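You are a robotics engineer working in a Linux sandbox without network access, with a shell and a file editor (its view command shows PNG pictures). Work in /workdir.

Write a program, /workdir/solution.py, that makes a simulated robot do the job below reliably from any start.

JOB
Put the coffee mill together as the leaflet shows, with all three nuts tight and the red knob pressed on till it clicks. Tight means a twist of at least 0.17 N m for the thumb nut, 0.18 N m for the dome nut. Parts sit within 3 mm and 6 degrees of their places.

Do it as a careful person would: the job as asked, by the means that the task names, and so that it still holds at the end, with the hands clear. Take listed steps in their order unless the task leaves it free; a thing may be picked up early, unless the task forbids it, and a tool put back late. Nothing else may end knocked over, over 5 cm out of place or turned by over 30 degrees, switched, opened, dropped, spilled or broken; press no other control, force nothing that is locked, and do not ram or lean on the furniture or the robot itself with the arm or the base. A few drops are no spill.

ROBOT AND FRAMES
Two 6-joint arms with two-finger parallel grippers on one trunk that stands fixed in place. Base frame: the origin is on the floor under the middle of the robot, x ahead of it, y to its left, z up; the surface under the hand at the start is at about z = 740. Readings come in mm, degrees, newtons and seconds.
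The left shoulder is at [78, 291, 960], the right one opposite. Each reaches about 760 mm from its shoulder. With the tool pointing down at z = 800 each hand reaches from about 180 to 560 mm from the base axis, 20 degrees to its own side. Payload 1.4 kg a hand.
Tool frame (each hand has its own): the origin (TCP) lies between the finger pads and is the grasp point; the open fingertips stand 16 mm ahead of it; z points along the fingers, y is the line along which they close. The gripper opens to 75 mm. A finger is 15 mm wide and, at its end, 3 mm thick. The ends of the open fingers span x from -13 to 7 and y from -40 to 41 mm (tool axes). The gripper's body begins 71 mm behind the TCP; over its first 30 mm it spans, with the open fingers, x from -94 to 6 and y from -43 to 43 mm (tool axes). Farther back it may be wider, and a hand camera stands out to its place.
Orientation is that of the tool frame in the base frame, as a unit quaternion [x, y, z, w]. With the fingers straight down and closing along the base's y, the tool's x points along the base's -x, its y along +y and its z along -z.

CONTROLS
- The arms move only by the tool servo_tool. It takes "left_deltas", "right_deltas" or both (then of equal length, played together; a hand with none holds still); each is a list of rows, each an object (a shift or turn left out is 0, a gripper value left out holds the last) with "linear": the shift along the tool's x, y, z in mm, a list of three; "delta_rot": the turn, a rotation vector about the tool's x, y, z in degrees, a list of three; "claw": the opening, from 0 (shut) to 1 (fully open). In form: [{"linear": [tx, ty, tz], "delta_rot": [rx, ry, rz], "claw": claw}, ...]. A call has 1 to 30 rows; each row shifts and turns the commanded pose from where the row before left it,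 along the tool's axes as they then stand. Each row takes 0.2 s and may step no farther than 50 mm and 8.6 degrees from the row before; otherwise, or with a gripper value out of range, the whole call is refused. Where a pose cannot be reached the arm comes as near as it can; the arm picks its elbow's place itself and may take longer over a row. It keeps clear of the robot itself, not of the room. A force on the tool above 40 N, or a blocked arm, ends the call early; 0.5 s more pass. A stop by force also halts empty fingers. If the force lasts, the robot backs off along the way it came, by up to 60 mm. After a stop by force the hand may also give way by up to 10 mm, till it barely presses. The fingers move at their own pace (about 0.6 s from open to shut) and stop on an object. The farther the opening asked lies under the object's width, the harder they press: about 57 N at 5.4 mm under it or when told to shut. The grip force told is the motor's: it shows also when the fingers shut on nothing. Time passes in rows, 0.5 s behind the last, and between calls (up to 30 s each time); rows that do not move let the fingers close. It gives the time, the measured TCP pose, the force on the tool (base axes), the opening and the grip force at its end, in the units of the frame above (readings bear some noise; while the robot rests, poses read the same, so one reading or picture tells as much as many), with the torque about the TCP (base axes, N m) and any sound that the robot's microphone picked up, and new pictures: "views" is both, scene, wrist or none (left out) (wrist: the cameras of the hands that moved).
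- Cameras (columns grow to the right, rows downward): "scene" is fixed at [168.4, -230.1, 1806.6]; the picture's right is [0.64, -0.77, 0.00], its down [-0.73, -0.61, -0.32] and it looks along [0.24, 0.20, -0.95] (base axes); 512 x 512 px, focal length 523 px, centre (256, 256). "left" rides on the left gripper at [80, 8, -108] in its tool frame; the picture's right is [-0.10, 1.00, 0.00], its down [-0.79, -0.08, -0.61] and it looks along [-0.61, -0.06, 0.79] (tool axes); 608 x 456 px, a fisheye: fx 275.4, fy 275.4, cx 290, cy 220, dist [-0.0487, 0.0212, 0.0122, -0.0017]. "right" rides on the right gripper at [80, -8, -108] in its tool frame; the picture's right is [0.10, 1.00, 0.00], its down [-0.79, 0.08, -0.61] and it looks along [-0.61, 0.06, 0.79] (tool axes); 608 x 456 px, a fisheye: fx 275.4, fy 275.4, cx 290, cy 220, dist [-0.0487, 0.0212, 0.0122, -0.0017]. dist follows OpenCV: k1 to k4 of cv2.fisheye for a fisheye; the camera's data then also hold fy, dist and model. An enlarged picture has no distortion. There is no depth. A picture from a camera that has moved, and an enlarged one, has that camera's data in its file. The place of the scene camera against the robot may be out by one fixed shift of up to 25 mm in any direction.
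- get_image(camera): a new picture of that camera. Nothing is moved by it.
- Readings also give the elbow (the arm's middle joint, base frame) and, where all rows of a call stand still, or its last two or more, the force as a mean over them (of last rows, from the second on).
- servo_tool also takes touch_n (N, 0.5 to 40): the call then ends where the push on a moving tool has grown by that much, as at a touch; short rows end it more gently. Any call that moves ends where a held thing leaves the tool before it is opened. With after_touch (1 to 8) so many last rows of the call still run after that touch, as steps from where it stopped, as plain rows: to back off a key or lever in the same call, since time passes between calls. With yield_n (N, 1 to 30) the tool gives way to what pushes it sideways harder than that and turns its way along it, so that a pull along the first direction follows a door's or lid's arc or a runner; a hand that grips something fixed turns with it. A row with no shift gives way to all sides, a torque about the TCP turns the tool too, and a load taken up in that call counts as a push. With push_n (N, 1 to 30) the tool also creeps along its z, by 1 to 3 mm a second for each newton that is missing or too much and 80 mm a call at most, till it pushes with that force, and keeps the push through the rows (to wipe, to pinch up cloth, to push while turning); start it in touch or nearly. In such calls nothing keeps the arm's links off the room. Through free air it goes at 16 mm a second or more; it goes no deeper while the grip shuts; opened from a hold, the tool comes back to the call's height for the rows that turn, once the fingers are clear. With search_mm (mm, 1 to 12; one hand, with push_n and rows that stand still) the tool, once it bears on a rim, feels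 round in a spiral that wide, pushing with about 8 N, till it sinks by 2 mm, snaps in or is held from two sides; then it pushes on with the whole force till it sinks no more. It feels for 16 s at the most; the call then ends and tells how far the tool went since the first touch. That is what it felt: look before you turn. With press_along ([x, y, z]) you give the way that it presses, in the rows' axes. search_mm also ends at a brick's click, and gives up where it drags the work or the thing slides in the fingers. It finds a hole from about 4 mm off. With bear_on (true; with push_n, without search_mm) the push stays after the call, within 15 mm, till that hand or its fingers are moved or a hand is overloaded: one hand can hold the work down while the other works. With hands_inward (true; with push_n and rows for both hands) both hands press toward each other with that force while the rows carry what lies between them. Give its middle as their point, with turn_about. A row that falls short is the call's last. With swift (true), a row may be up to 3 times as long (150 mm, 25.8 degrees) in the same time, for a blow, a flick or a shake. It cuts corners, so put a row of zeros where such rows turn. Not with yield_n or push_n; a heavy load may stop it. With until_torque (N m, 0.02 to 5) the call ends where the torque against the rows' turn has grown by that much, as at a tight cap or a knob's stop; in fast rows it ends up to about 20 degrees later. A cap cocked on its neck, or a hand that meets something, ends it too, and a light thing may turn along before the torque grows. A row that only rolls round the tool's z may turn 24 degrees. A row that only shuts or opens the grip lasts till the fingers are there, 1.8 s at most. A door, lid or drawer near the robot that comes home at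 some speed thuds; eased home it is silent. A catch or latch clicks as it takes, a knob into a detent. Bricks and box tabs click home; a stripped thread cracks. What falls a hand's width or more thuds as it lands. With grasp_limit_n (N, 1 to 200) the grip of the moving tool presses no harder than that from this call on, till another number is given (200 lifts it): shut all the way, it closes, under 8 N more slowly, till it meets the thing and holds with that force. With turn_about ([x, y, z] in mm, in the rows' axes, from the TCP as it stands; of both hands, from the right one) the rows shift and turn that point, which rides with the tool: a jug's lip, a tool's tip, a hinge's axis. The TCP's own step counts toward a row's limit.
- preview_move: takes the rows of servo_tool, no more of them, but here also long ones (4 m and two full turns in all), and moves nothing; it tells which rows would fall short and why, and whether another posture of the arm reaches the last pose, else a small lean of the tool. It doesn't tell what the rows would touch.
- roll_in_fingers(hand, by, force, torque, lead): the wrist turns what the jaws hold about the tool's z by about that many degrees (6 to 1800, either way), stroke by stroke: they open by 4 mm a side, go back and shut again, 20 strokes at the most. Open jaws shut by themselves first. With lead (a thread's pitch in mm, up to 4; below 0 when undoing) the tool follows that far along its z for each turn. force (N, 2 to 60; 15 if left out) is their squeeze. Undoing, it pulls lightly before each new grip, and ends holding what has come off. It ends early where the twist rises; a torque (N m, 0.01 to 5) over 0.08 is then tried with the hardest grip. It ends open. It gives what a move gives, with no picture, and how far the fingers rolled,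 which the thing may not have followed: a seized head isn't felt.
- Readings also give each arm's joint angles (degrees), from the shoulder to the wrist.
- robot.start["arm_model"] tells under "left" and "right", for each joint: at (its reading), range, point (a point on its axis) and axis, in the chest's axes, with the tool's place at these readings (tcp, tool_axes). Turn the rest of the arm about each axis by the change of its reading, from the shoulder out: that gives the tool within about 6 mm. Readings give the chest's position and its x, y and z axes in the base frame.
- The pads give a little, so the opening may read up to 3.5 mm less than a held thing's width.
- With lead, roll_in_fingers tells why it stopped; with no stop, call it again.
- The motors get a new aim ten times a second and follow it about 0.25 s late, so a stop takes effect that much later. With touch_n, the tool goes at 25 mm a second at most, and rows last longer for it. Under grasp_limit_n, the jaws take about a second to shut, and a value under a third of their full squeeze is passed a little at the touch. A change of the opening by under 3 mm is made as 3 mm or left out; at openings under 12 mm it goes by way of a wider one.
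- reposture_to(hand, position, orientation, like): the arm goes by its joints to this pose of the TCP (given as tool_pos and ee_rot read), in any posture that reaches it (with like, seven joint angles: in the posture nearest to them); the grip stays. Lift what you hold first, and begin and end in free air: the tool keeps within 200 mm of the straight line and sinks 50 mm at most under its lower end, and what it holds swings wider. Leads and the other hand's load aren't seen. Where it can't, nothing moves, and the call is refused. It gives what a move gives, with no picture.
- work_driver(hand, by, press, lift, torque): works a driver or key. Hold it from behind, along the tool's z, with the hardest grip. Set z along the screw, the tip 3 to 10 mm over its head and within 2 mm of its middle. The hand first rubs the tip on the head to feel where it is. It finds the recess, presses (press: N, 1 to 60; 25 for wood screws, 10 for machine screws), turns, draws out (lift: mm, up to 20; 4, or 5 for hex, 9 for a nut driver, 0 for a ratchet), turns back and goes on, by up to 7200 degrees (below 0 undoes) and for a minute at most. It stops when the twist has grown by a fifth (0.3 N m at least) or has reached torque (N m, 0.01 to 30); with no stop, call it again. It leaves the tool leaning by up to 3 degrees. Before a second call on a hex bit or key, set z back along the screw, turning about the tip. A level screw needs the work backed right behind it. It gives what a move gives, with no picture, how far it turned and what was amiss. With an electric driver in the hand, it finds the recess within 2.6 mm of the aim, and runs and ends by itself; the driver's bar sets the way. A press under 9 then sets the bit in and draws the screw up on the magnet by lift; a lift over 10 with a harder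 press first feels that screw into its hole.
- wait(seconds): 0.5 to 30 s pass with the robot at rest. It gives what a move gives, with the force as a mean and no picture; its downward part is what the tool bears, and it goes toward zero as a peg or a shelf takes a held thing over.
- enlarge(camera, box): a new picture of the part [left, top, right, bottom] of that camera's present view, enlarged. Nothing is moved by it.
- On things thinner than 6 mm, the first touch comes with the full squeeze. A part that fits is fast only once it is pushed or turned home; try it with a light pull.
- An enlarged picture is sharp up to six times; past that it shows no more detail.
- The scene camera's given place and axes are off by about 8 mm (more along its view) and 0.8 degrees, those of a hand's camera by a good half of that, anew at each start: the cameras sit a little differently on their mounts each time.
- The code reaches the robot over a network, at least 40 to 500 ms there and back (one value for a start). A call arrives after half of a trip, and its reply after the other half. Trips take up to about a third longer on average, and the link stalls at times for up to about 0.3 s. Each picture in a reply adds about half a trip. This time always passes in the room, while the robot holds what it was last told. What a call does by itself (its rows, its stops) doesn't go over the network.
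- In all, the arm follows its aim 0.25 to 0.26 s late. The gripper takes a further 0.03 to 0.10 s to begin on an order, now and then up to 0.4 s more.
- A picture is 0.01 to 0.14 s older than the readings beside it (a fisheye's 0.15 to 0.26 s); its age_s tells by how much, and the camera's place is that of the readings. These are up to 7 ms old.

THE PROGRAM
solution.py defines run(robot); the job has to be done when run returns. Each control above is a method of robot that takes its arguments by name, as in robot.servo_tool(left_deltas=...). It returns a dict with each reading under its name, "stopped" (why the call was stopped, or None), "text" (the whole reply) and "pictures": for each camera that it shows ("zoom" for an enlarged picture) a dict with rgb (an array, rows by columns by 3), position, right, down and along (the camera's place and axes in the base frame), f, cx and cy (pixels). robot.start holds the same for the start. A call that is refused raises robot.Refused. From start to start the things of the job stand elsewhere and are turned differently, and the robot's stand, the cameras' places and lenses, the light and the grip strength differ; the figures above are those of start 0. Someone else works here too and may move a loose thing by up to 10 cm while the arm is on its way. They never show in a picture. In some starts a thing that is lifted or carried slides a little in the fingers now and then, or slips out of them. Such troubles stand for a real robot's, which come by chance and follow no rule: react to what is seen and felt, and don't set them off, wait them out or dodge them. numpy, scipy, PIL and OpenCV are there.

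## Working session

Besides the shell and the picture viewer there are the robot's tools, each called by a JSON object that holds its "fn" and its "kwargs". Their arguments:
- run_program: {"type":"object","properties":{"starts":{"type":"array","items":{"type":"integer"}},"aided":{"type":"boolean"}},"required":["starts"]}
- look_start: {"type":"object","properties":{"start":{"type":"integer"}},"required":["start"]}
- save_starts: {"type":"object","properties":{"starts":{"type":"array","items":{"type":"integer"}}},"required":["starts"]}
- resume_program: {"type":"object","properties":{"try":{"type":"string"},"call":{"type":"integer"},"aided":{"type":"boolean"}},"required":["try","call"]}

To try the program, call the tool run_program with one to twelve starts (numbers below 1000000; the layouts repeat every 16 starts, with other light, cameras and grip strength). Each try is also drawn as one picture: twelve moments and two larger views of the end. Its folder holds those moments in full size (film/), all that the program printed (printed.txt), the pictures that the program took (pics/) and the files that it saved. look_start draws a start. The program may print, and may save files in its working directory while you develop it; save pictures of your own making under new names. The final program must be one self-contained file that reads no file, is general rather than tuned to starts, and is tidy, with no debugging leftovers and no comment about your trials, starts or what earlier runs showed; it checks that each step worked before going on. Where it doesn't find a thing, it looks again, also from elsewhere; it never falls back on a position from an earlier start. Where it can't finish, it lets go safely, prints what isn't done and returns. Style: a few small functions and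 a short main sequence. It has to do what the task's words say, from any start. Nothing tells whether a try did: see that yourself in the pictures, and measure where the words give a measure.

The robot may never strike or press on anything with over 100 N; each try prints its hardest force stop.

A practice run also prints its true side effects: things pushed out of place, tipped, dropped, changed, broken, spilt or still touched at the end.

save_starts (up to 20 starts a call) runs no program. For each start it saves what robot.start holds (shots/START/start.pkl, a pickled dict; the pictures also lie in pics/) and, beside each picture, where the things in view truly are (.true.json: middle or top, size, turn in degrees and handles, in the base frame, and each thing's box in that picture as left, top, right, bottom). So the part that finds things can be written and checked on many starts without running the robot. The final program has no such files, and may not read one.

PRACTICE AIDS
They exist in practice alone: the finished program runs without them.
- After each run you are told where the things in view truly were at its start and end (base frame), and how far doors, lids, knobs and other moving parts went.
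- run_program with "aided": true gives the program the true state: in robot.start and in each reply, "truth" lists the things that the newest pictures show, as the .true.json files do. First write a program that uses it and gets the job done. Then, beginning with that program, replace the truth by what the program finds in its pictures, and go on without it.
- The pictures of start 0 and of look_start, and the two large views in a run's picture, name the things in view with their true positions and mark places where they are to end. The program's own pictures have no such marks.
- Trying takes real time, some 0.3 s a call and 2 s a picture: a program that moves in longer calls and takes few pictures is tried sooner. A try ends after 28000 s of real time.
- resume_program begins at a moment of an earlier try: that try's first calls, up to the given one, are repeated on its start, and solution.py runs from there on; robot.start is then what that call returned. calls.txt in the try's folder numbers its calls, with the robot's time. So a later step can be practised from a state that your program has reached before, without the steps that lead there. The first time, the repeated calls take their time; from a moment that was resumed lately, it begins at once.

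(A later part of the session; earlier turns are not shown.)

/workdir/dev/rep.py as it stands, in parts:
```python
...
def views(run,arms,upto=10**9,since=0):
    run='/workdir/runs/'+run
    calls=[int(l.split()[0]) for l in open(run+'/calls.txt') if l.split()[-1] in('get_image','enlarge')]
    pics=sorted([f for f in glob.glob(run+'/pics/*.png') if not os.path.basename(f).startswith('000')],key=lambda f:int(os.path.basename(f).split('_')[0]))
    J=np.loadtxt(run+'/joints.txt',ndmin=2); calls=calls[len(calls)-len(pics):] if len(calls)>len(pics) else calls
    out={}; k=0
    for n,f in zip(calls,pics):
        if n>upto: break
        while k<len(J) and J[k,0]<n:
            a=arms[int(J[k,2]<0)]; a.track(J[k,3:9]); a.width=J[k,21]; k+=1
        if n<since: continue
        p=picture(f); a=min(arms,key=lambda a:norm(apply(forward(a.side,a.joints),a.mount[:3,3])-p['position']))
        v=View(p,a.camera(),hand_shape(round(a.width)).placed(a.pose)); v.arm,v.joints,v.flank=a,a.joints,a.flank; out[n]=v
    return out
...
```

{"fn": "run_program", "kwargs": {"starts": [64,65,66,67,69,70,71,74,75,76,77,79]}}

```text
start 64: the program ran to its end; ended at 2939 s after 1431 calls; force stops 1, the hardest at 40 N; side effects: none; picture: runs/041_start64/film.png
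truly, at the start (base frame, mm): mill case middle [481.0, 15.0, 796.0], turned -86.0 degrees; grounds drawer middle [298.0, 193.0, 763.0], turned -95.0 degrees; burr spindle middle [571.0, -260.0, 797.0], turned 163.0 degrees; ring burr middle [537.0, 179.0, 751.0], turned 45.0 degrees; copper hopper middle [438.0, 191.0, 763.0], turned -91.0 degrees; bearing bush middle [335.0, 89.0, 754.0], turned 27.0 degrees; hopper lid middle [579.0, 283.0, 747.0], turned -160.0 degrees; notched collar middle [433.0, -254.0, 744.0], turned 5.0 degrees; mill crank middle [297.0, -73.0, 753.0], turned -125.0 degrees; thumb nut middle [298.0, -164.0, 747.0], turned -45.0 degrees; thumb nut middle [371.0, -32.0, 747.0], turned 15.0 degrees; dome nut middle [448.0, -180.0, 749.0], turned -124.0 degrees; crank knob middle [369.0, -234.0, 753.0], turned 91.0 degrees; spindle rest middle [535.0, -128.0, 750.0], turned 90.0 degrees; coffee mill leaflet middle [690.0, -2.0, 873.0], turned -88.0 degrees; dark bar middle [302.0, 485.0, 748.0], turned -90.0 degrees
truly, at the end (base frame, mm): mill case middle [279.0, -30.0, 796.0], turned -79.0 degrees; grounds drawer middle [256.0, -34.0, 775.0], turned -79.0 degrees; burr spindle middle [280.0, -32.0, 875.0], turned -83.0 degrees; ring burr middle [279.0, -31.0, 841.0], turned -78.0 degrees; copper hopper middle [279.0, -31.0, 863.0], turned -34.0 degrees; bearing bush middle [280.0, -32.0, 888.0], turned -139.0 degrees; hopper lid middle [280.0, -32.0, 893.0], turned 147.0 degrees; notched collar middle [280.0, -32.0, 906.0], turned -48.0 degrees; mill crank middle [287.0, -73.0, 924.0], turned -80.0 degrees; thumb nut middle [336.0, -68.0, 850.0], turned -131.0 degrees; thumb nut middle [223.0, 8.0, 850.0], turned -123.0 degrees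; dome nut middle [280.0, -33.0, 933.0], turned 10.0 degrees; crank knob middle [295.0, -114.0, 937.0], turned 104.0 degrees; dark bar middle [302.0, 485.0, 748.0], turned -90.0 degrees; dark bar middle [252.0, 485.0, 748.0], turned -90.0 degrees; linen tray middle [485.0, 480.0, 763.0], turned -90.0 degrees
Held up: the left arm was held up: stopped in row 6 (left hand): the held thing left the tool; the commanded pose is now the measured one.
Held up: the right arm was held up: stopped in row 7 (right hand): the held thing left the tool; the commanded pose is now the measured one.
Held up: the spindle lies where no grip serves.
Held up: the spindle is not where it was.
Held up: the left arm was held up: stopped in row 4 (left hand): the force on the tool passed its limit at 40 N (the readings are from after the stop); the commanded pose is now the measured one.
Held up: the bush is not on its seat.
The mill is together.

start 65: the program ran to its end; ended at 2427 s after 1098 calls; force stops 0; side effects: none; picture: runs/041_start65/film.png
truly, at the start (base frame, mm): mill case middle [319.0, 115.0, 796.0], turned -81.0 degrees; grounds drawer middle [330.0, 313.0, 763.0], turned -96.0 degrees; burr spindle middle [548.0, 118.0, 797.0], turned 72.0 degrees; ring burr middle [544.0, 227.0, 751.0], turned -1.0 degrees; copper hopper middle [464.0, 206.0, 763.0], turned -92.0 degrees; bearing bush middle [454.0, -114.0, 754.0], turned 99.0 degrees; hopper lid middle [583.0, 348.0, 747.0], turned -89.0 degrees; notched collar middle [546.0, -205.0, 744.0], turned 73.0 degrees; mill crank middle [320.0, -211.0, 753.0], turned -143.0 degrees; thumb nut middle [476.0, 11.0, 747.0], turned -40.0 degrees; thumb nut middle [397.0, -158.0, 747.0], turned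 -83.0 degrees; dome nut middle [357.0, -80.0, 749.0], turned -8.0 degrees; crank knob middle [484.0, -215.0, 753.0], turned 119.0 degrees; spindle rest middle [535.0, -78.0, 750.0], turned 90.0 degrees; dark bar middle [302.0, 535.0, 748.0], turned -90.0 degrees; dark bar middle [252.0, 535.0, 748.0], turned -90.0 degrees
truly, at the end (base frame, mm): mill case middle [305.0, 59.0, 796.0], turned -27.0 degrees; grounds drawer middle [294.0, 38.0, 775.0], turned -27.0 degrees; burr spindle middle [305.0, 59.0, 875.0], turned -126.0 degrees; ring burr middle [305.0, 60.0, 841.0], turned -28.0 degrees; copper hopper middle [305.0, 60.0, 863.0], turned -162.0 degrees; hopper lid middle [305.0, 60.0, 893.0], turned -72.0 degrees; mill crank middle [341.0, 41.0, 924.0], turned -27.0 degrees; thumb nut middle [370.0, 80.0, 850.0], turned -40.0 degrees; thumb nut middle [240.0, 38.0, 850.0], turned 79.0 degrees; dark bar middle [302.0, 535.0, 748.0], turned -90.0 degrees; dark bar middle [252.0, 535.0, 748.0], turned -90.0 degrees; linen tray middle [485.0, 530.0, 763.0], turned -90.0 degrees
Held up: the left arm was held up: stopped in row 5 (left hand): the held thing left the tool; the commanded pose is now the measured one.
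The mill is together.

start 66: the program ran to its end; ended at 2471 s after 1010 calls; force stops 0; side effects: none; picture: runs/041_start66/film.png
truly, at the start (base frame, mm): mill case middle [454.0, 23.0, 796.0], turned -83.0 degrees; grounds drawer middle [259.0, 181.0, 763.0], turned -85.0 degrees; burr spindle middle [220.0, -63.0, 797.0], turned -16.0 degrees; ring burr middle [489.0, 171.0, 751.0], turned 156.0 degrees; copper hopper middle [398.0, 248.0, 763.0], turned -92.0 degrees; bearing bush middle [269.0, -99.0, 754.0], turned -97.0 degrees; hopper lid middle [488.0, 255.0, 747.0], turned -88.0 degrees; notched collar middle [279.0, -246.0, 744.0], turned -56.0 degrees; mill crank middle [319.0, -8.0, 753.0], turned 81.0 degrees; thumb nut middle [381.0, -122.0, 747.0], turned 22.0 degrees; thumb nut middle [342.0, -221.0, 747.0], turned -153.0 degrees; dome nut middle [228.0, -168.0, 749.0], turned 111.0 degrees; crank knob middle [522.0, -269.0, 753.0], turned 50.0 degrees; spindle rest middle [485.0, -128.0, 750.0], turned 90.0 degrees; coffee mill leaflet middle [651.0, 76.0, 873.0], turned -91.0 degrees; dark bar middle [252.0, 485.0, 748.0], turned -90.0 degrees
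truly, at the end (base frame, mm): mill case middle [285.0, 42.0, 796.0], turned -96.0 degrees; grounds drawer middle [262.0, 44.0, 775.0], turned -96.0 degrees; burr spindle middle [285.0, 41.0, 875.0], turned 80.0 degrees; ring burr middle [285.0, 42.0, 841.0], turned -95.0 degrees; copper hopper middle [284.0, 42.0, 863.0], turned 129.0 degrees; bearing bush middle [284.0, 41.0, 887.0], turned -84.0 degrees; hopper lid middle [284.0, 41.0, 893.0], turned -101.0 degrees; notched collar middle [285.0, 41.0, 905.0], turned -61.0 degrees; mill crank middle [281.0, 0.0, 924.0], turned -96.0 degrees; thumb nut middle [242.0, 95.0, 850.0], turned -166.0 degrees; thumb nut middle [328.0, -10.0, 850.0], turned 111.0 degrees; dome nut middle [284.0, 40.0, 932.0], turned -37.0 degrees; crank knob middle [276.0, -41.0, 938.0], turned -44.0 degrees; dark bar middle [252.0, 485.0, 748.0], turned -90.0 degrees; dark bar middle [202.0, 485.0, 748.0], turned -90.0 degrees; linen tray middle [435.0, 480.0, 763.0], turned -90.0 degrees
Held up: the thumb nut is not where it was.
The mill is together.

start 67: the program ran to its end; ended at 2608 s after 1209 calls; force stops 0; side effects: none; picture: runs/041_start67/film.png
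truly, at the start (base frame, mm): mill case middle [429.0, -110.0, 796.0], turned 166.0 degrees; grounds drawer middle [307.0, 57.0, 763.0], turned -74.0 degrees; burr spindle middle [402.0, -350.0, 797.0], turned 99.0 degrees; ring burr middle [532.0, 29.0, 751.0], turned 173.0 degrees; copper hopper middle [440.0, 92.0, 763.0], turned -90.0 degrees; bearing bush middle [556.0, -421.0, 754.0], turned -152.0 degrees; hopper lid middle [530.0, 108.0, 747.0], turned -77.0 degrees; notched collar middle [553.0, -161.0, 744.0], turned -60.0 degrees; mill crank middle [323.0, -282.0, 753.0], turned 65.0 degrees; thumb nut middle [516.0, -371.0, 747.0], turned -35.0 degrees; thumb nut middle [265.0, -177.0, 747.0], turned 158.0 degrees; dome nut middle [312.0, -50.0, 749.0], turned -86.0 degrees; crank knob middle [428.0, -247.0, 753.0], turned -22.0 degrees; spindle rest middle [535.0, -278.0, 750.0], turned 90.0 degrees; dark bar middle [252.0, 335.0, 748.0], turned -90.0 degrees; dark bar middle [302.0, 335.0, 748.0], turned -90.0 degrees
truly, at the end (base frame, mm): mill case middle [367.0, -125.0, 796.0], turned -149.0 degrees; grounds drawer middle [354.0, -105.0, 775.0], turned -149.0 degrees; burr spindle middle [366.0, -125.0, 875.0], turned 112.0 degrees; copper hopper middle [366.0, -125.0, 863.0], turned -104.0 degrees; hopper lid middle [365.0, -126.0, 893.0], turned -132.0 degrees; notched collar middle [366.0, -125.0, 905.0], turned -4.0 degrees; mill crank middle [330.0, -147.0, 924.0], turned -149.0 degrees; thumb nut middle [351.0, -191.0, 850.0], turned 170.0 degrees; thumb nut middle [384.0, -59.0, 850.0], turned -38.0 degrees; dome nut middle [365.0, -126.0, 932.0], turned 121.0 degrees; crank knob middle [295.0, -168.0, 937.0], turned 82.0 degrees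; dark bar middle [302.0, 335.0, 748.0], turned -90.0 degrees; dark bar middle [252.0, 335.0, 748.0], turned -90.0 degrees; blue mailer right inner wall middle [359.0, 523.0, 741.0], turned to -0.0 degrees (shut 90.0, open 0.0); linen tray middle [485.0, 330.0, 763.0], turned -90.0 degrees; spindle rest middle [535.0, -278.0, 750.0], turned 90.0 degrees
truly, parts that move: blue mailer right inner wall turns from 90 (shut) to 0 (open) degrees: -0 at the start, -0 to -0 on the way, -0 at the end
Held up: the right arm was held up: stopped in row 9 (right hand): the held thing left the tool; the commanded pose is now the measured one.
Held up: the thumb nut was not found.
The mill is together.

start 69: the program ran to its end; ended at 2557 s after 1235 calls; force stops 0; side effects: none; picture: runs/041_start69/film.png
truly, at the start (base frame, mm): mill case middle [449.0, -107.0, 796.0], turned -90.0 degrees; grounds drawer middle [274.0, 49.0, 763.0], turned 96.0 degrees; burr spindle middle [221.0, -324.0, 797.0], turned 163.0 degrees; ring burr middle [315.0, -61.0, 751.0], turned 21.0 degrees; copper hopper middle [412.0, 80.0, 763.0], turned -90.0 degrees; bearing bush middle [504.0, -388.0, 754.0], turned -1.0 degrees; hopper lid middle [504.0, 137.0, 747.0], turned -100.0 degrees; notched collar middle [217.0, -142.0, 744.0], turned -129.0 degrees; mill crank middle [314.0, -249.0, 753.0], turned 165.0 degrees; thumb nut middle [462.0, -355.0, 747.0], turned 67.0 degrees; thumb nut middle [308.0, -316.0, 747.0], turned 89.0 degrees; dome nut middle [408.0, -330.0, 749.0], turned 4.0 degrees; crank knob middle [400.0, -412.0, 753.0], turned 31.0 degrees; spindle rest middle [485.0, -278.0, 750.0], turned 90.0 degrees; coffee mill leaflet middle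 [647.0, -128.0, 873.0], turned -90.0 degrees; dark bar middle [252.0, 335.0, 748.0], turned -90.0 degrees
truly, at the end (base frame, mm): mill case middle [360.0, -145.0, 796.0], turned -128.0 degrees; grounds drawer middle [341.0, -131.0, 775.0], turned -128.0 degrees; burr spindle middle [360.0, -145.0, 875.0], turned -137.0 degrees; ring burr middle [360.0, -145.0, 841.0], turned 52.0 degrees; copper hopper middle [360.0, -145.0, 863.0], turned -83.0 degrees; hopper lid middle [359.0, -145.0, 893.0], turned -151.0 degrees; notched collar middle [360.0, -145.0, 905.0], turned 58.0 degrees; mill crank middle [335.0, -178.0, 924.0], turned -127.0 degrees; thumb nut middle [352.0, -77.0, 850.0], turned 166.0 degrees; thumb nut middle [368.0, -212.0, 850.0], turned -63.0 degrees; dome nut middle [359.0, -146.0, 932.0], turned 24.0 degrees; crank knob middle [309.0, -211.0, 937.0], turned 3.0 degrees; dark bar middle [252.0, 335.0, 748.0], turned -90.0 degrees; dark bar middle [202.0, 335.0, 748.0], turned -90.0 degrees; blue mailer right inner wall middle [309.0, 523.0, 741.0], turned to -0.0 degrees (shut 90.0, open 0.0); linen tray middle [435.0, 330.0, 763.0], turned -90.0 degrees
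truly, parts that move: blue mailer right inner wall turns from 90 (shut) to 0 (open) degrees: -0 at the start, -0 to -0 on the way, -0 at the end
Held up: the thumb nut does not take.
Held up: the thumb nut does not take.
Held up: the thumb nut does not take.
The mill is together.

start 70: the program ran to its end; ended at 2271 s after 1097 calls; force stops 0; side effects: none; picture: runs/041_start70/film.png
truly, at the start (base frame, mm): mill case middle [330.0, 90.0, 796.0], turned -104.0 degrees; grounds drawer middle [328.0, 274.0, 763.0], turned -69.0 degrees; burr spindle middle [503.0, -231.0, 797.0], turned 32.0 degrees; ring burr middle [408.0, -60.0, 751.0], turned -93.0 degrees; copper hopper middle [472.0, 231.0, 763.0], turned -85.0 degrees; bearing bush middle [558.0, 168.0, 754.0], turned 85.0 degrees; hopper lid middle [504.0, 74.0, 747.0], turned 141.0 degrees; notched collar middle [471.0, -142.0, 744.0], turned 8.0 degrees; mill crank middle [284.0, -114.0, 753.0], turned -110.0 degrees; thumb nut middle [398.0, -168.0, 747.0], turned 122.0 degrees; thumb nut middle [467.0, -46.0, 747.0], turned 175.0 degrees; dome nut middle [531.0, -172.0, 749.0], turned 138.0 degrees; crank knob middle [426.0, -238.0, 753.0], turned -101.0 degrees; spindle rest middle [535.0, -78.0, 750.0], turned 90.0 degrees
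truly, at the end (base frame, mm): mill case middle [332.0, 96.0, 796.0], turned -169.0 degrees; grounds drawer middle [328.0, 120.0, 775.0], turned -168.0 degrees; ring burr middle [332.0, 96.0, 841.0], turned -169.0 degrees; copper hopper middle [332.0, 97.0, 863.0], turned -123.0 degrees; hopper lid middle [331.0, 97.0, 893.0], turned 40.0 degrees; notched collar middle [331.0, 96.0, 905.0], turned 52.0 degrees; mill crank middle [291.0, 89.0, 924.0], turned -169.0 degrees; thumb nut middle [294.0, 40.0, 850.0], turned -67.0 degrees; thumb nut middle [369.0, 153.0, 850.0], turned 52.0 degrees; dome nut middle [331.0, 96.0, 932.0], turned 71.0 degrees; crank knob middle [251.0, 81.0, 938.0], turned 149.0 degrees; dark bar middle [302.0, 535.0, 748.0], turned -90.0 degrees; dark bar middle [252.0, 535.0, 748.0], turned -90.0 degrees; linen tray middle [485.0, 530.0, 763.0], turned -90.0 degrees
Held up: the right arm was held up: stopped in row 5 (right hand): the held thing left the tool; the commanded pose is now the measured one.
Held up: the dome nut is not where it was.
The mill is together.

start 71: the program ran to its end; ended at 2484 s after 994 calls; force stops 0; side effects: none; picture: runs/041_start71/film.png
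truly, at the start (base frame, mm): mill case middle [362.0, -4.0, 796.0], turned -83.0 degrees; grounds drawer middle [218.0, 207.0, 763.0], turned -46.0 degrees; burr spindle middle [471.0, -28.0, 797.0], turned -85.0 degrees; ring burr middle [451.0, 162.0, 751.0], turned -25.0 degrees; copper hopper middle [363.0, 225.0, 763.0], turned -92.0 degrees; bearing bush middle [561.0, -240.0, 754.0], turned -24.0 degrees; hopper lid middle [466.0, 295.0, 747.0], turned -90.0 degrees; notched collar middle [232.0, -106.0, 744.0], turned 176.0 degrees; mill crank middle [194.0, -225.0, 753.0], turned -171.0 degrees; thumb nut middle [270.0, -158.0, 747.0], turned 80.0 degrees; thumb nut middle [366.0, -135.0, 747.0], turned -108.0 degrees; dome nut middle [422.0, -227.0, 749.0], turned 143.0 degrees; crank knob middle [286.0, -230.0, 753.0], turned 135.0 degrees; spindle rest middle [435.0, -128.0, 750.0], turned 90.0 degrees; coffee mill leaflet middle [597.0, 22.0, 873.0], turned -90.0 degrees; linen tray middle [385.0, 480.0, 763.0], turned -90.0 degrees
truly, at the end (base frame, mm): mill case middle [319.0, 36.0, 796.0], turned -154.0 degrees; grounds drawer middle [310.0, 58.0, 775.0], turned -154.0 degrees; ring burr middle [320.0, 36.0, 841.0], turned 25.0 degrees; copper hopper middle [320.0, 36.0, 863.0], turned -109.0 degrees; hopper lid middle [319.0, 35.0, 893.0], turned 176.0 degrees; notched collar middle [319.0, 36.0, 905.0], turned -124.0 degrees; mill crank middle [282.0, 18.0, 924.0], turned -154.0 degrees; thumb nut middle [297.0, -28.0, 850.0], turned -131.0 degrees; thumb nut middle [342.0, 100.0, 850.0], turned 101.0 degrees; dome nut middle [319.0, 36.0, 932.0], turned -93.0 degrees; crank knob middle [245.0, 0.0, 938.0], turned -70.0 degrees; dark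 bar middle [202.0, 485.0, 748.0], turned -90.0 degrees; linen tray middle [385.0, 480.0, 763.0], turned -90.0 degrees; dark bar middle [152.0, 485.0, 748.0], turned -90.0 degrees; spindle rest middle [435.0, -128.0, 750.0], turned 90.0 degrees; mint tin middle [430.0, 665.0, 749.0], turned 3.0 degrees
Held up: the knob is not where it was.
The mill is together.

start 74: the program ran to its end; ended at 2670 s after 1196 calls; force stops 1, the hardest at 40 N; side effects: none; picture: runs/041_start74/film.png
truly, at the start (base frame, mm): mill case middle [504.0, 23.0, 796.0], turned -86.0 degrees; grounds drawer middle [342.0, 199.0, 763.0], turned -13.0 degrees; burr spindle middle [295.0, 63.0, 797.0], turned -115.0 degrees; ring burr middle [661.0, 309.0, 751.0], turned 17.0 degrees; copper hopper middle [469.0, 247.0, 763.0], turned -94.0 degrees; bearing bush middle [354.0, -157.0, 754.0], turned 145.0 degrees; hopper lid middle [576.0, 289.0, 747.0], turned -85.0 degrees; notched collar middle [286.0, -33.0, 744.0], turned -3.0 degrees; mill crank middle [398.0, -97.0, 753.0], turned 4.0 degrees; thumb nut middle [547.0, -240.0, 747.0], turned -157.0 degrees; thumb nut middle [283.0, -122.0, 747.0], turned 121.0 degrees; dome nut middle [599.0, -237.0, 749.0], turned -19.0 degrees; crank knob middle [495.0, -238.0, 753.0], turned 2.0 degrees; spindle rest middle [535.0, -128.0, 750.0], turned 90.0 degrees; dark bar middle [302.0, 485.0, 748.0], turned -90.0 degrees; dark bar middle [252.0, 485.0, 748.0], turned -90.0 degrees
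truly, at the end (base frame, mm): mill case middle [377.0, 142.0, 796.0], turned -147.0 degrees; grounds drawer middle [363.0, 161.0, 775.0], turned -147.0 degrees; ring burr middle [377.0, 142.0, 841.0], turned 33.0 degrees; copper hopper middle [377.0, 142.0, 863.0], turned -102.0 degrees; hopper lid middle [376.0, 141.0, 893.0], turned 63.0 degrees; notched collar middle [376.0, 141.0, 905.0], turned -111.0 degrees; mill crank middle [342.0, 120.0, 924.0], turned -148.0 degrees; thumb nut middle [391.0, 208.0, 850.0], turned 2.0 degrees; thumb nut middle [362.0, 75.0, 850.0], turned -81.0 degrees; dome nut middle [376.0, 141.0, 932.0], turned 2.0 degrees; crank knob middle [307.0, 98.0, 938.0], turned 70.0 degrees; dark bar middle [302.0, 485.0, 748.0], turned -90.0 degrees; dark bar middle [252.0, 485.0, 748.0], turned -90.0 degrees; linen tray middle [485.0, 480.0, 763.0], turned -90.0 degrees
truly, parts that move: blue mailer right inner wall turns from 90 (shut) to 0 (open) degrees: -0 at the start, -0 to -0 on the way, -0 at the end
Held up: the left arm was held up: stopped in row 5 (left hand): the held thing left the tool; the commanded pose is now the measured one.
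Held up: the bush is not where it was.
Held up: the dome nut is not where it was.
Held up: the right arm was held up: stopped in row 3 (right hand): the force on the tool passed its limit at 40 N (the readings are from after the stop); the commanded pose is now the measured one.
The mill is together.

start 75: the program ran to its end; ended at 2385 s after 1065 calls; force stops 0; side effects: none; picture: runs/041_start75/film.png
truly, at the start (base frame, mm): mill case middle [312.0, -55.0, 796.0], turned -2.0 degrees; grounds drawer middle [219.0, 157.0, 763.0], turned -90.0 degrees; burr spindle middle [457.0, 22.0, 797.0], turned 16.0 degrees; ring burr middle [453.0, 130.0, 751.0], turned -56.0 degrees; copper hopper middle [370.0, 146.0, 763.0], turned -86.0 degrees; bearing bush middle [463.0, -240.0, 754.0], turned 31.0 degrees; hopper lid middle [473.0, 220.0, 747.0], turned -90.0 degrees; notched collar middle [273.0, -181.0, 744.0], turned -144.0 degrees; mill crank middle [262.0, -266.0, 753.0], turned 174.0 degrees; thumb nut middle [505.0, -295.0, 747.0], turned -136.0 degrees; thumb nut middle [464.0, -59.0, 747.0], turned 148.0 degrees; dome nut middle [186.0, -145.0, 749.0], turned 91.0 degrees; crank knob middle [326.0, -176.0, 753.0], turned 90.0 degrees; spindle rest middle [435.0, -178.0, 750.0], turned 90.0 degrees; coffee mill leaflet middle [602.0, -51.0, 873.0], turned -90.0 degrees
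truly, at the end (base frame, mm): mill case middle [277.0, -35.0, 796.0], turned 11.0 degrees; grounds drawer middle [281.0, -58.0, 775.0], turned 11.0 degrees; burr spindle middle [278.0, -34.0, 875.0], turned -171.0 degrees; ring burr middle [277.0, -35.0, 841.0], turned 11.0 degrees; copper hopper middle [278.0, -35.0, 863.0], turned -124.0 degrees; bearing bush middle [278.0, -35.0, 887.0], turned -179.0 degrees; hopper lid middle [279.0, -34.0, 893.0], turned 107.0 degrees; notched collar middle [279.0, -35.0, 905.0], turned -57.0 degrees; mill crank middle [319.0, -26.0, 924.0], turned 12.0 degrees; thumb nut middle [239.0, -91.0, 850.0], turned 68.0 degrees; thumb nut middle [315.0, 22.0, 850.0], turned 72.0 degrees; dome nut middle [280.0, -34.0, 932.0], turned 42.0 degrees; crank knob middle [360.0, -17.0, 937.0], turned 74.0 degrees; dark bar middle [202.0, 435.0, 748.0], turned -90.0 degrees; linen tray middle [385.0, 430.0, 763.0], turned -90.0 degrees; spindle rest middle [435.0, -178.0, 750.0], turned 90.0 degrees
truly, parts that move: blue mailer right inner wall turns from 90 (shut) to 0 (open) degrees: -0 at the start, -0 to -0 on the way, -0 at the end
The mill is together.

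start 76: the program ran to its end; ended at 2569 s after 1212 calls; force stops 0; side effects: none; picture: runs/041_start76/film.png
truly, at the start (base frame, mm): mill case middle [494.0, -24.0, 796.0], turned 101.0 degrees; grounds drawer middle [365.0, 191.0, 763.0], turned -84.0 degrees; burr spindle middle [270.0, -146.0, 797.0], turned 61.0 degrees; ring burr middle [320.0, -23.0, 751.0], turned -126.0 degrees; copper hopper middle [516.0, 192.0, 763.0], turned -91.0 degrees; bearing bush middle [538.0, -283.0, 754.0], turned -39.0 degrees; hopper lid middle [652.0, 253.0, 747.0], turned 31.0 degrees; notched collar middle [328.0, -298.0, 744.0], turned -168.0 degrees; mill crank middle [413.0, -358.0, 753.0], turned -125.0 degrees; thumb nut middle [378.0, -189.0, 747.0], turned 154.0 degrees; thumb nut middle [513.0, -238.0, 747.0], turned 99.0 degrees; dome nut middle [248.0, -79.0, 749.0], turned -143.0 degrees; crank knob middle [456.0, -264.0, 753.0], turned -173.0 degrees; spindle rest middle [535.0, -178.0, 750.0], turned 90.0 degrees; dark bar middle [252.0, 435.0, 748.0], turned -90.0 degrees; dark bar middle [302.0, 435.0, 748.0], turned -90.0 degrees
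truly, at the end (base frame, mm): mill case middle [292.0, 43.0, 796.0], turned 85.0 degrees; grounds drawer middle [316.0, 40.0, 775.0], turned 85.0 degrees; burr spindle middle [292.0, 43.0, 875.0], turned 76.0 degrees; ring burr middle [292.0, 42.0, 841.0], turned 85.0 degrees; copper hopper middle [292.0, 42.0, 863.0], turned 129.0 degrees; hopper lid middle [292.0, 43.0, 893.0], turned -17.0 degrees; notched collar middle [292.0, 43.0, 905.0], turned -173.0 degrees; mill crank middle [295.0, 84.0, 924.0], turned 85.0 degrees; thumb nut middle [336.0, -9.0, 850.0], turned 2.0 degrees; thumb nut middle [249.0, 95.0, 850.0], turned 172.0 degrees; dome nut middle [292.0, 43.0, 932.0], turned -35.0 degrees; crank knob middle [299.0, 125.0, 938.0], turned 4.0 degrees; dark bar middle [302.0, 435.0, 748.0], turned -90.0 degrees; dark bar middle [252.0, 435.0, 748.0], turned -90.0 degrees; linen tray middle [485.0, 430.0, 763.0], turned -90.0 degrees; blue mailer right inner wall middle [359.0, 623.0, 741.0], turned to -0.0 degrees (shut 90.0, open 0.0)
truly, parts that move: blue mailer right inner wall turns from 90 (shut) to 0 (open) degrees: -0 at the start, -0 to -0 on the way, -0 at the end
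Held up: the right arm was held up: stopped in row 8 (right hand): the held thing left the tool; the commanded pose is now the measured one.
Held up: the left arm was held up: stopped in row 13 (left hand): the held thing left the tool; the commanded pose is now the measured one.
Held up: the right arm was held up: stopped in row 5 (right hand): the held thing left the tool; the commanded pose is now the measured one.
The mill is together.

start 77: the program ran to its end; ended at 2773 s after 1516 calls; force stops 1, the hardest at 40 N; side effects: none; picture: runs/041_start77/film.png
truly, at the start (base frame, mm): mill case middle [459.0, 81.0, 796.0], turned -5.0 degrees; grounds drawer middle [330.0, 326.0, 763.0], turned -86.0 degrees; burr spindle middle [298.0, -210.0, 797.0], turned 109.0 degrees; ring burr middle [512.0, 231.0, 751.0], turned 135.0 degrees; copper hopper middle [502.0, 321.0, 763.0], turned 174.0 degrees; bearing bush middle [451.0, -92.0, 754.0], turned 68.0 degrees; hopper lid middle [289.0, 104.0, 747.0], turned 76.0 degrees; notched collar middle [460.0, -207.0, 744.0], turned -128.0 degrees; mill crank middle [284.0, -62.0, 753.0], turned -86.0 degrees; thumb nut middle [340.0, 26.0, 747.0], turned 9.0 degrees; thumb nut middle [370.0, -159.0, 747.0], turned -26.0 degrees; dome nut middle [393.0, -35.0, 749.0], turned -113.0 degrees; crank knob middle [427.0, -150.0, 753.0], turned -165.0 degrees; seal stand middle [379.0, -710.0, 749.0], turned 90.0 degrees; spindle rest middle [535.0, -78.0, 750.0], turned 90.0 degrees; scrap tray middle [519.0, -670.0, 753.0], turned -90.0 degrees
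truly, at the end (base frame, mm): mill case middle [375.0, 152.0, 796.0], turned 44.0 degrees; grounds drawer middle [392.0, 136.0, 775.0], turned 44.0 degrees; burr spindle middle [375.0, 152.0, 875.0], turned -140.0 degrees; ring burr middle [374.0, 153.0, 841.0], turned -136.0 degrees; copper hopper middle [374.0, 153.0, 863.0], turned -92.0 degrees; bearing bush middle [375.0, 153.0, 887.0], turned 163.0 degrees; hopper lid middle [374.0, 153.0, 893.0], turned 1.0 degrees; notched collar middle [375.0, 153.0, 905.0], turned -59.0 degrees; mill crank middle [404.0, 180.0, 925.0], turned 43.0 degrees; thumb nut middle [374.0, 84.0, 850.0], turned -67.0 degrees; thumb nut middle [376.0, 220.0, 850.0], turned 83.0 degrees; dome nut middle [375.0, 153.0, 932.0], turned -46.0 degrees; crank knob middle [434.0, 209.0, 939.0], turned -41.0 degrees; dark bar middle [302.0, 535.0, 748.0], turned -90.0 degrees; dark bar middle [252.0, 535.0, 748.0], turned -90.0 degrees; linen tray middle [485.0, 530.0, 763.0], turned -90.0 degrees
Held up: the left arm was held up: stopped in row 7 (left hand): the force on the tool passed its limit at 40 N (the readings are from after the stop); the commanded pose is now the measured one.
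Held up: the bush is not where it was.
Held up: the left arm can't reach there.
Held up: the bush is not on its seat.
The mill is together.

start 79: the program ran to its end; ended at 2106 s after 1018 calls; force stops 0; side effects: none; picture: runs/041_start79/film.png
truly, at the start (base frame, mm): mill case middle [533.0, -32.0, 796.0], turned -83.0 degrees; grounds drawer middle [349.0, 95.0, 763.0], turned -74.0 degrees; burr spindle middle [438.0, -294.0, 797.0], turned -137.0 degrees; ring burr middle [392.0, 262.0, 751.0], turned -166.0 degrees; copper hopper middle [525.0, 194.0, 763.0], turned -79.0 degrees; bearing bush middle [511.0, -142.0, 754.0], turned -25.0 degrees; hopper lid middle [632.0, 245.0, 747.0], turned 94.0 degrees; notched collar middle [719.0, -299.0, 744.0], turned -92.0 degrees; mill crank middle [489.0, -237.0, 753.0], turned 0.0 degrees; thumb nut middle [348.0, -203.0, 747.0], turned -117.0 degrees; thumb nut middle [346.0, -7.0, 747.0], turned 162.0 degrees; dome nut middle [400.0, -121.0, 749.0], turned 159.0 degrees; crank knob middle [366.0, -66.0, 753.0], turned -49.0 degrees; dark bar middle [302.0, 435.0, 748.0], turned -90.0 degrees; spindle rest middle [585.0, -178.0, 750.0], turned 90.0 degrees; dark bar middle [352.0, 435.0, 748.0], turned -90.0 degrees
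truly, at the end (base frame, mm): mill case middle [366.0, 122.0, 796.0], turned -146.0 degrees; grounds drawer middle [353.0, 141.0, 775.0], turned -146.0 degrees; burr spindle middle [366.0, 122.0, 875.0], turned -64.0 degrees; ring burr middle [366.0, 122.0, 841.0], turned -146.0 degrees; copper hopper middle [366.0, 123.0, 863.0], turned -101.0 degrees; bearing bush middle [366.0, 122.0, 887.0], turned 21.0 degrees; hopper lid middle [366.0, 122.0, 893.0], turned 83.0 degrees; notched collar middle [366.0, 122.0, 905.0], turned -40.0 degrees; mill crank middle [333.0, 98.0, 924.0], turned -145.0 degrees; thumb nut middle [379.0, 188.0, 850.0], turned 106.0 degrees; thumb nut middle [352.0, 55.0, 850.0], turned 148.0 degrees; dome nut middle [366.0, 122.0, 932.0], turned 156.0 degrees; crank knob middle [299.0, 74.0, 938.0], turned -152.0 degrees; dark bar middle [302.0, 435.0, 748.0], turned -90.0 degrees; dark bar middle [352.0, 435.0, 748.0], turned -90.0 degrees; linen tray middle [535.0, 430.0, 763.0], turned -90.0 degrees
The mill is together.
```

```bash
cd /workdir; cp solution.py solution_041.py; rm -rf src_041; cp -r src src_041; ls runs/041_start65 runs/041_start65/film; ls runs/041_start65/pics | tail -8; cat runs/041_start69/printed.txt | cut -c1-200
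```

```text
runs/041_start65:
calls.txt
film
film.png
pics
printed.txt
solution.py

runs/041_start65/film:
00_0s.png
01_62s.png
02_109s.png
03_226s.png
04_362s.png
05_569s.png
06_829s.png
07_1022s.png
08_1260s.png
09_1640s.png
10_2019s.png
11_2427s.png
961_zoom.json
961_zoom.png
964_zoom.json
964_zoom.png
974_zoom.json
974_zoom.png
989_zoom.json
989_zoom.png
Held up: the thumb nut does not take.
Held up: the thumb nut does not take.
Held up: the thumb nut does not take.
The mill is together.
```

View /workdir/runs/041_start65/film.png

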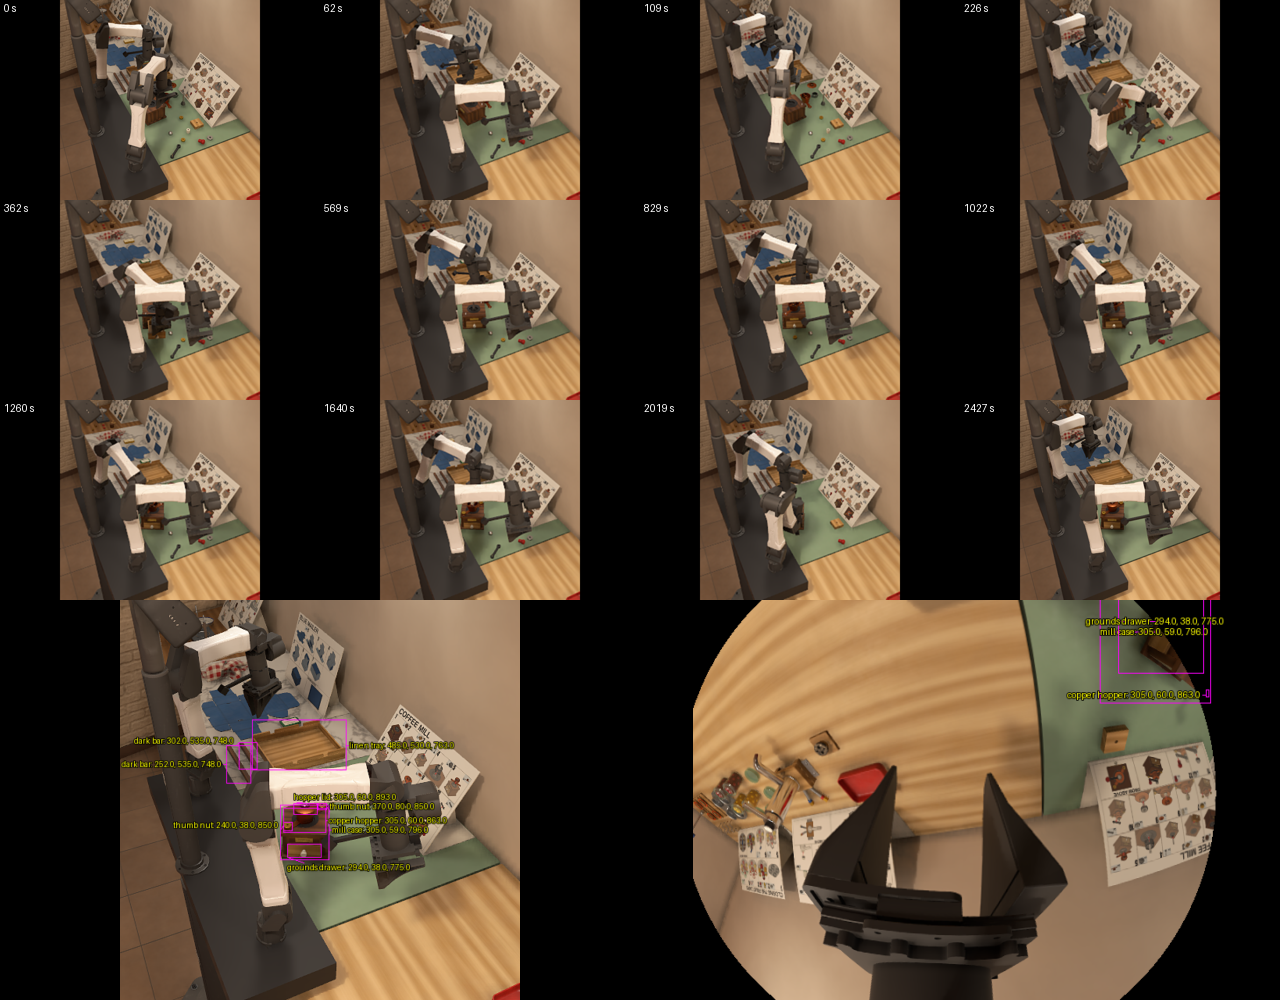

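```bash
cd /workdir/dev; python - <<'E'
import glob,os,cv2,numpy as np
ims=[]
for run in sorted(glob.glob('/workdir/runs/041_start*')):
    fs=sorted(glob.glob(run+'/pics/*.png'),key=lambda f:int(os.path.basename(f).split('_')[0]))
    im=cv2.imread(fs[-2])[::-1,::-1]
    im=(255*(im/255.)**.7).astype(np.uint8)
    h,w=im.shape[:2]; s=440/max(h,w); im=cv2.resize(im,None,fx=s,fy=s,interpolation=cv2.INTER_AREA)
    c=np.zeros((440,440,3),np.uint8); c[:im.shape[0],:im.shape[1]]=im
    cv2.putText(c,run[-2:],(5,25),0,.9,(0,255,255),2); ims.append(c)
cv2.imwrite('m.png',np.vstack([np.hstack(ims[i:i+4]) for i in (0,4,8)]))
E
```

```text
(no output)
```

View /workdir/dev/m.png

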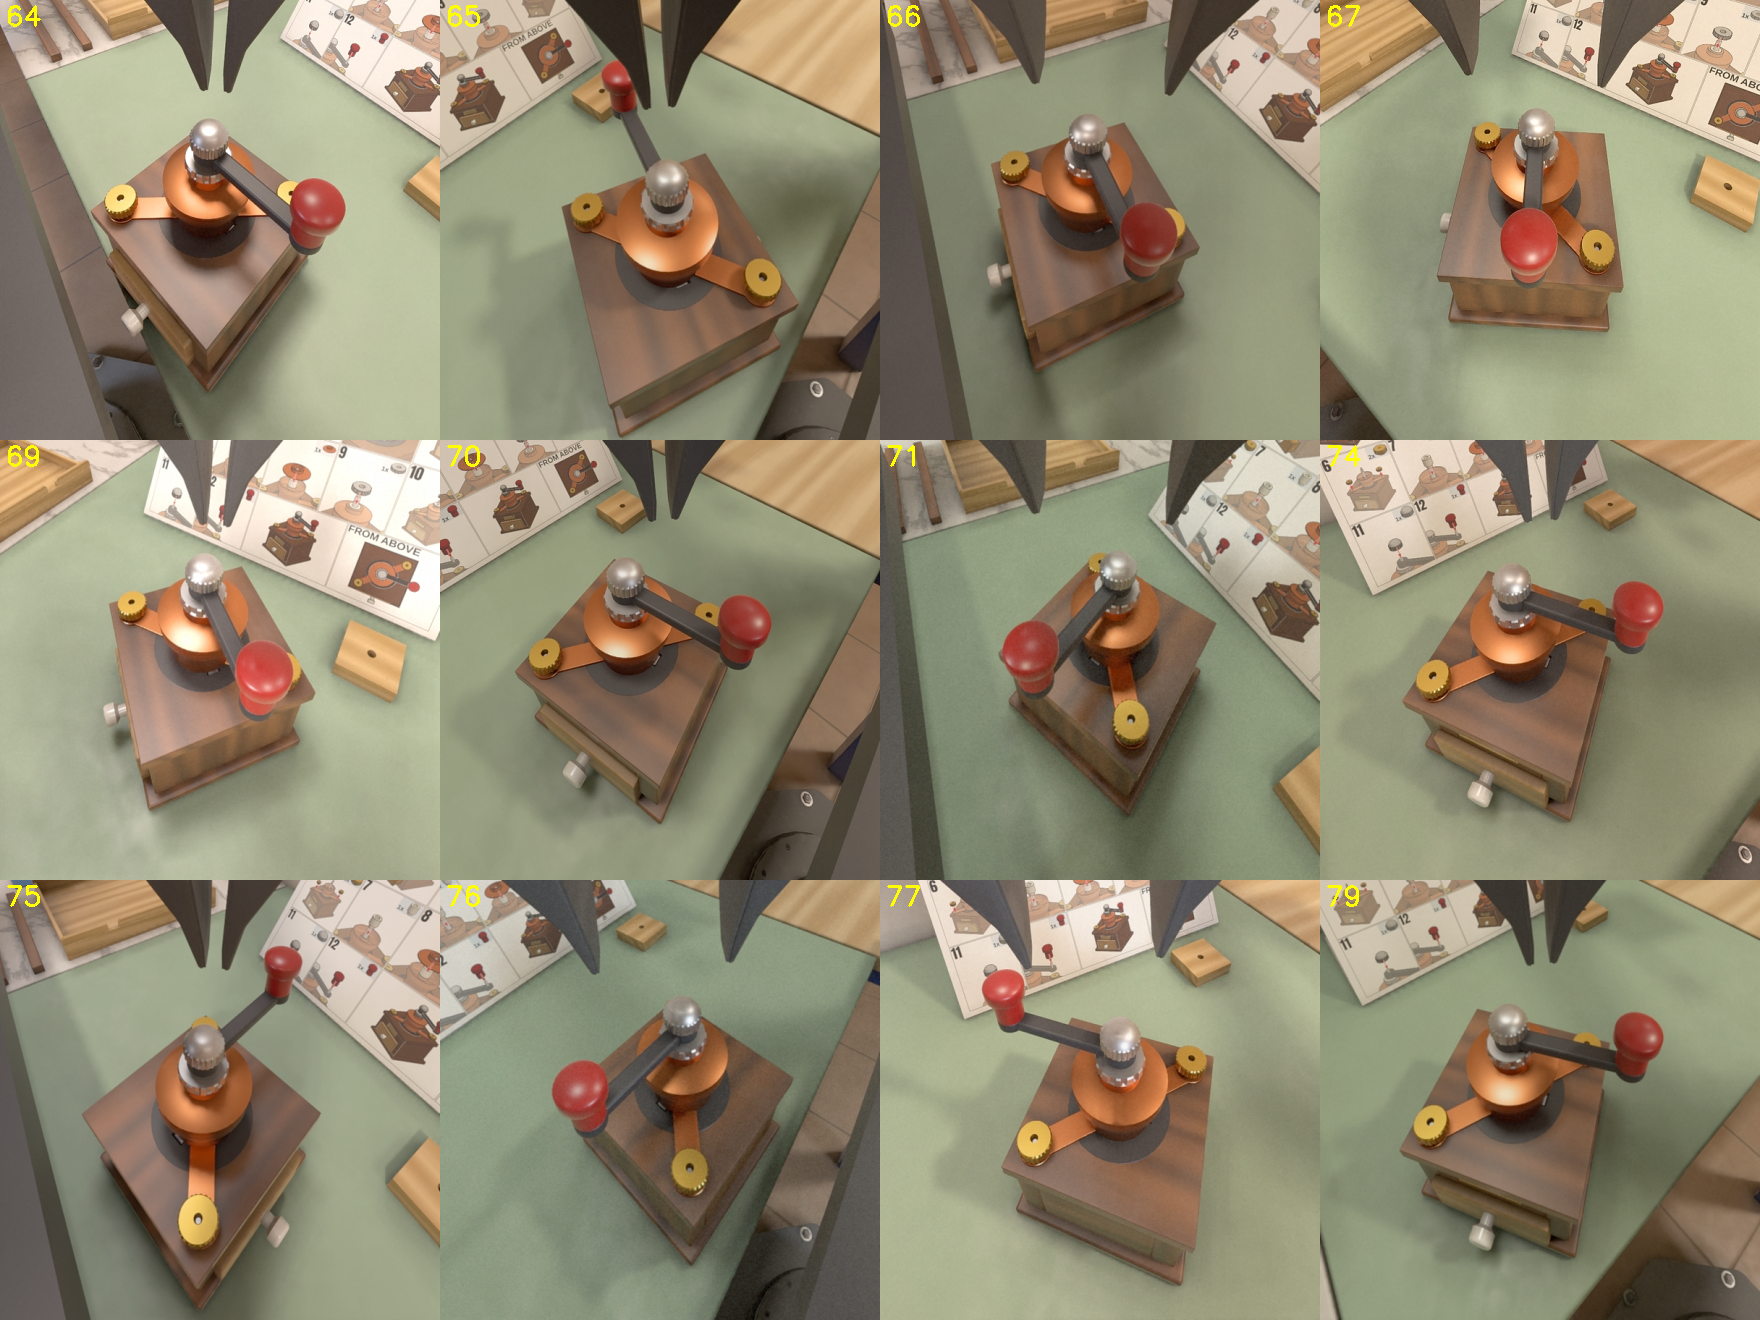

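```bash
cd /workdir/dev; cat > end41.py <<'E'
import numpy as np
# case xy,yaw | drawer | hopper | lid | crank xyz,yaw | dome | knob | spindle
T={64:((279,-30,-79),(256,-34),(279,-31),(280,-32),(287,-73,924,-80),(280,-33,933),(295,-114,937),(280,-32)),
65:((305,59,-27),(294,38),(305,60),(305,60),(341,41,924,-27),None,None,(305,59)),
66:((285,42,-96),(262,44),(284,42),(284,41),(281,0,924,-96),(284,40,932),(276,-41,938),(285,41)),
67:((367,-125,-149),(354,-105),(366,-125),(365,-126),(330,-147,924,-149),(365,-126,932),(295,-168,937),(366,-125)),
69:((360,-145,-128),(341,-131),(360,-145),(359,-145),(335,-178,924,-127),(359,-146,932),(309,-211,937),(360,-145)),
70:((332,96,-169),(328,120),(332,97),(331,97),(291,89,924,-169),(331,96,932),(251,81,938),None),
71:((319,36,-154),(310,58),(320,36),(319,35),(282,18,924,-154),(319,36,932),(245,0,938),None),
74:((377,142,-147),(363,161),(377,142),(376,141),(342,120,924,-148),(376,141,932),(307,98,938),None),
75:((277,-35,11),(281,-58),(278,-35),(279,-34),(319,-26,924,12),(280,-34,932),(360,-17,937),(278,-34)),
76:((292,43,85),(316,40),(292,42),(292,43),(295,84,924,85),(292,43,932),(299,125,938),(292,43)),
77:((375,152,44),(392,136),(374,153),(374,153),(404,180,925,43),(375,153,932),(434,209,939),(375,152)),
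79:((366,122,-146),(353,141),(366,123),(366,122),(333,98,924,-145),(366,122,932),(299,74,938),(366,122))}
np.set_printoptions(precision=1,suppress=True)
for k,(c,d,h,l,cr,do,kn,sp) in T.items():
    a=np.radians(c[2]); R=np.array([[np.cos(a),np.sin(a)],[-np.sin(a),np.cos(a)]])
    f=lambda p,o=(0,0): None if p is None else R@(np.array(p[:2])-c[:2])-o
    print(k,'drawer',f(d,(0,-23)),'hopper',f(h),'lid',f(l),'crank',f(cr,(40.5,0)),cr[3]-c[2],'dome',f(do),'knob',f(kn,(82,0)),kn and kn[2],'knob-dome',None if kn is None else round(float(np.hypot(kn[0]-do[0],kn[1]-do[1])),1))
E
python end41.py; python - <<'E'
import glob,os,cv2,numpy as np
run='/workdir/runs/041_start69'
calls=[(int(l.split()[0]),l.split()[1]) for l in open(run+'/calls.txt') if l.split()[-1] in('get_image','enlarge')]
pics=sorted([f for f in glob.glob(run+'/pics/*.png') if not os.path.basename(f).startswith('000')],key=lambda f:int(os.path.basename(f).split('_')[0]))
print(len(calls),len(pics))
ims=[]
for (n,t),f in list(zip(calls,pics))[70:190:2]:
    im=cv2.imread(f)[::-1,::-1]; im=cv2.resize((255*(im/255.)**.7).astype(np.uint8),(180,180),interpolation=cv2.INTER_AREA)
    cv2.putText(im,str(n),(3,15),0,.55,(0,255,255),2); ims.append(im)
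cv2.imwrite('m.png',np.vstack([np.hstack(ims[i:i+10]) for i in range(0,60,10)]))
E
```

```text
64 drawer [-0.5 -0.3] hopper [ 1.  -0.2] lid [2.2 0.6] crank [ 3.2 -0.4] -1 dome [3.1 0.4] knob [ 3.5 -0.3] 937 knob-dome 82.4
65 drawer [-0.3 -0.7] hopper [-0.5  0.9] lid [-0.5  0.9] crank [-0.3  0.3] 0 dome None knob None None knob-dome None
66 drawer [ 0.4 -0.1] hopper [ 0.1 -1. ] lid [ 1.1 -0.9] crank [1.7 0.4] 0 dome [ 2.1 -0.8] knob [ 1.5 -0.3] 938 knob-dome 81.4
67 drawer [ 0.8 -0.8] hopper [ 0.9 -0.5] lid [ 2.2 -0.2] crank [ 2.5 -0.2] 0 dome [ 2.2 -0.2] knob [ 1.9 -0.2] 937 knob-dome 81.6
69 drawer [ 0.7 -0.6] hopper [0. 0.] lid [ 0.6 -0.8] crank [0.9 0.6] 1 dome [ 1.4 -0.2] knob [1.4 0.4] 937 knob-dome 82.0
70 drawer [-0.7 -1.3] hopper [-0.2 -1. ] lid [ 0.8 -1.2] crank [ 1.1 -1. ] 0 dome [ 1.  -0.2] knob [ 0.4 -0.7] 938 knob-dome 81.4
71 drawer [-1.6 -0.7] hopper [-0.9  0.4] lid [0.4 0.9] crank [ 0.6 -0. ] 0 dome [0. 0.] knob [ 0.3 -0.1] 938 knob-dome 82.3
74 drawer [ 1.4 -0.6] hopper [0. 0.] lid [1.4 0.3] crank [ 0.8 -0.6] -1 dome [1.4 0.3] knob [ 0.7 -1.2] 938 knob-dome 81.3
75 drawer [-0.5 -0.3] hopper [ 1.  -0.2] lid [2.2 0.6] crank [2.4 0.8] 1 dome [3.1 0.4] knob [2.9 1.8] 937 knob-dome 81.8
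76 drawer [-0.9 -1.2] hopper [-1.  -0.1] lid [0. 0.] crank [0.6 0.6] 0 dome [0. 0.] knob [0.3 0.2] 938 knob-dome 82.3
77 drawer [ 1.1 -0.3] hopper [-0.   1.4] lid [-0.   1.4] crank [-0.2 -0. ] -1 dome [0.7 0.7] knob [0. 0.] 939 knob-dome 81.3
79 drawer [ 0.2 -0. ] hopper [-0.6 -0.8] lid [0. 0.] crank [0.3 1.4] 1 dome [0. 0.] knob [0.4 2.3] 938 knob-dome 82.4
237 237
```

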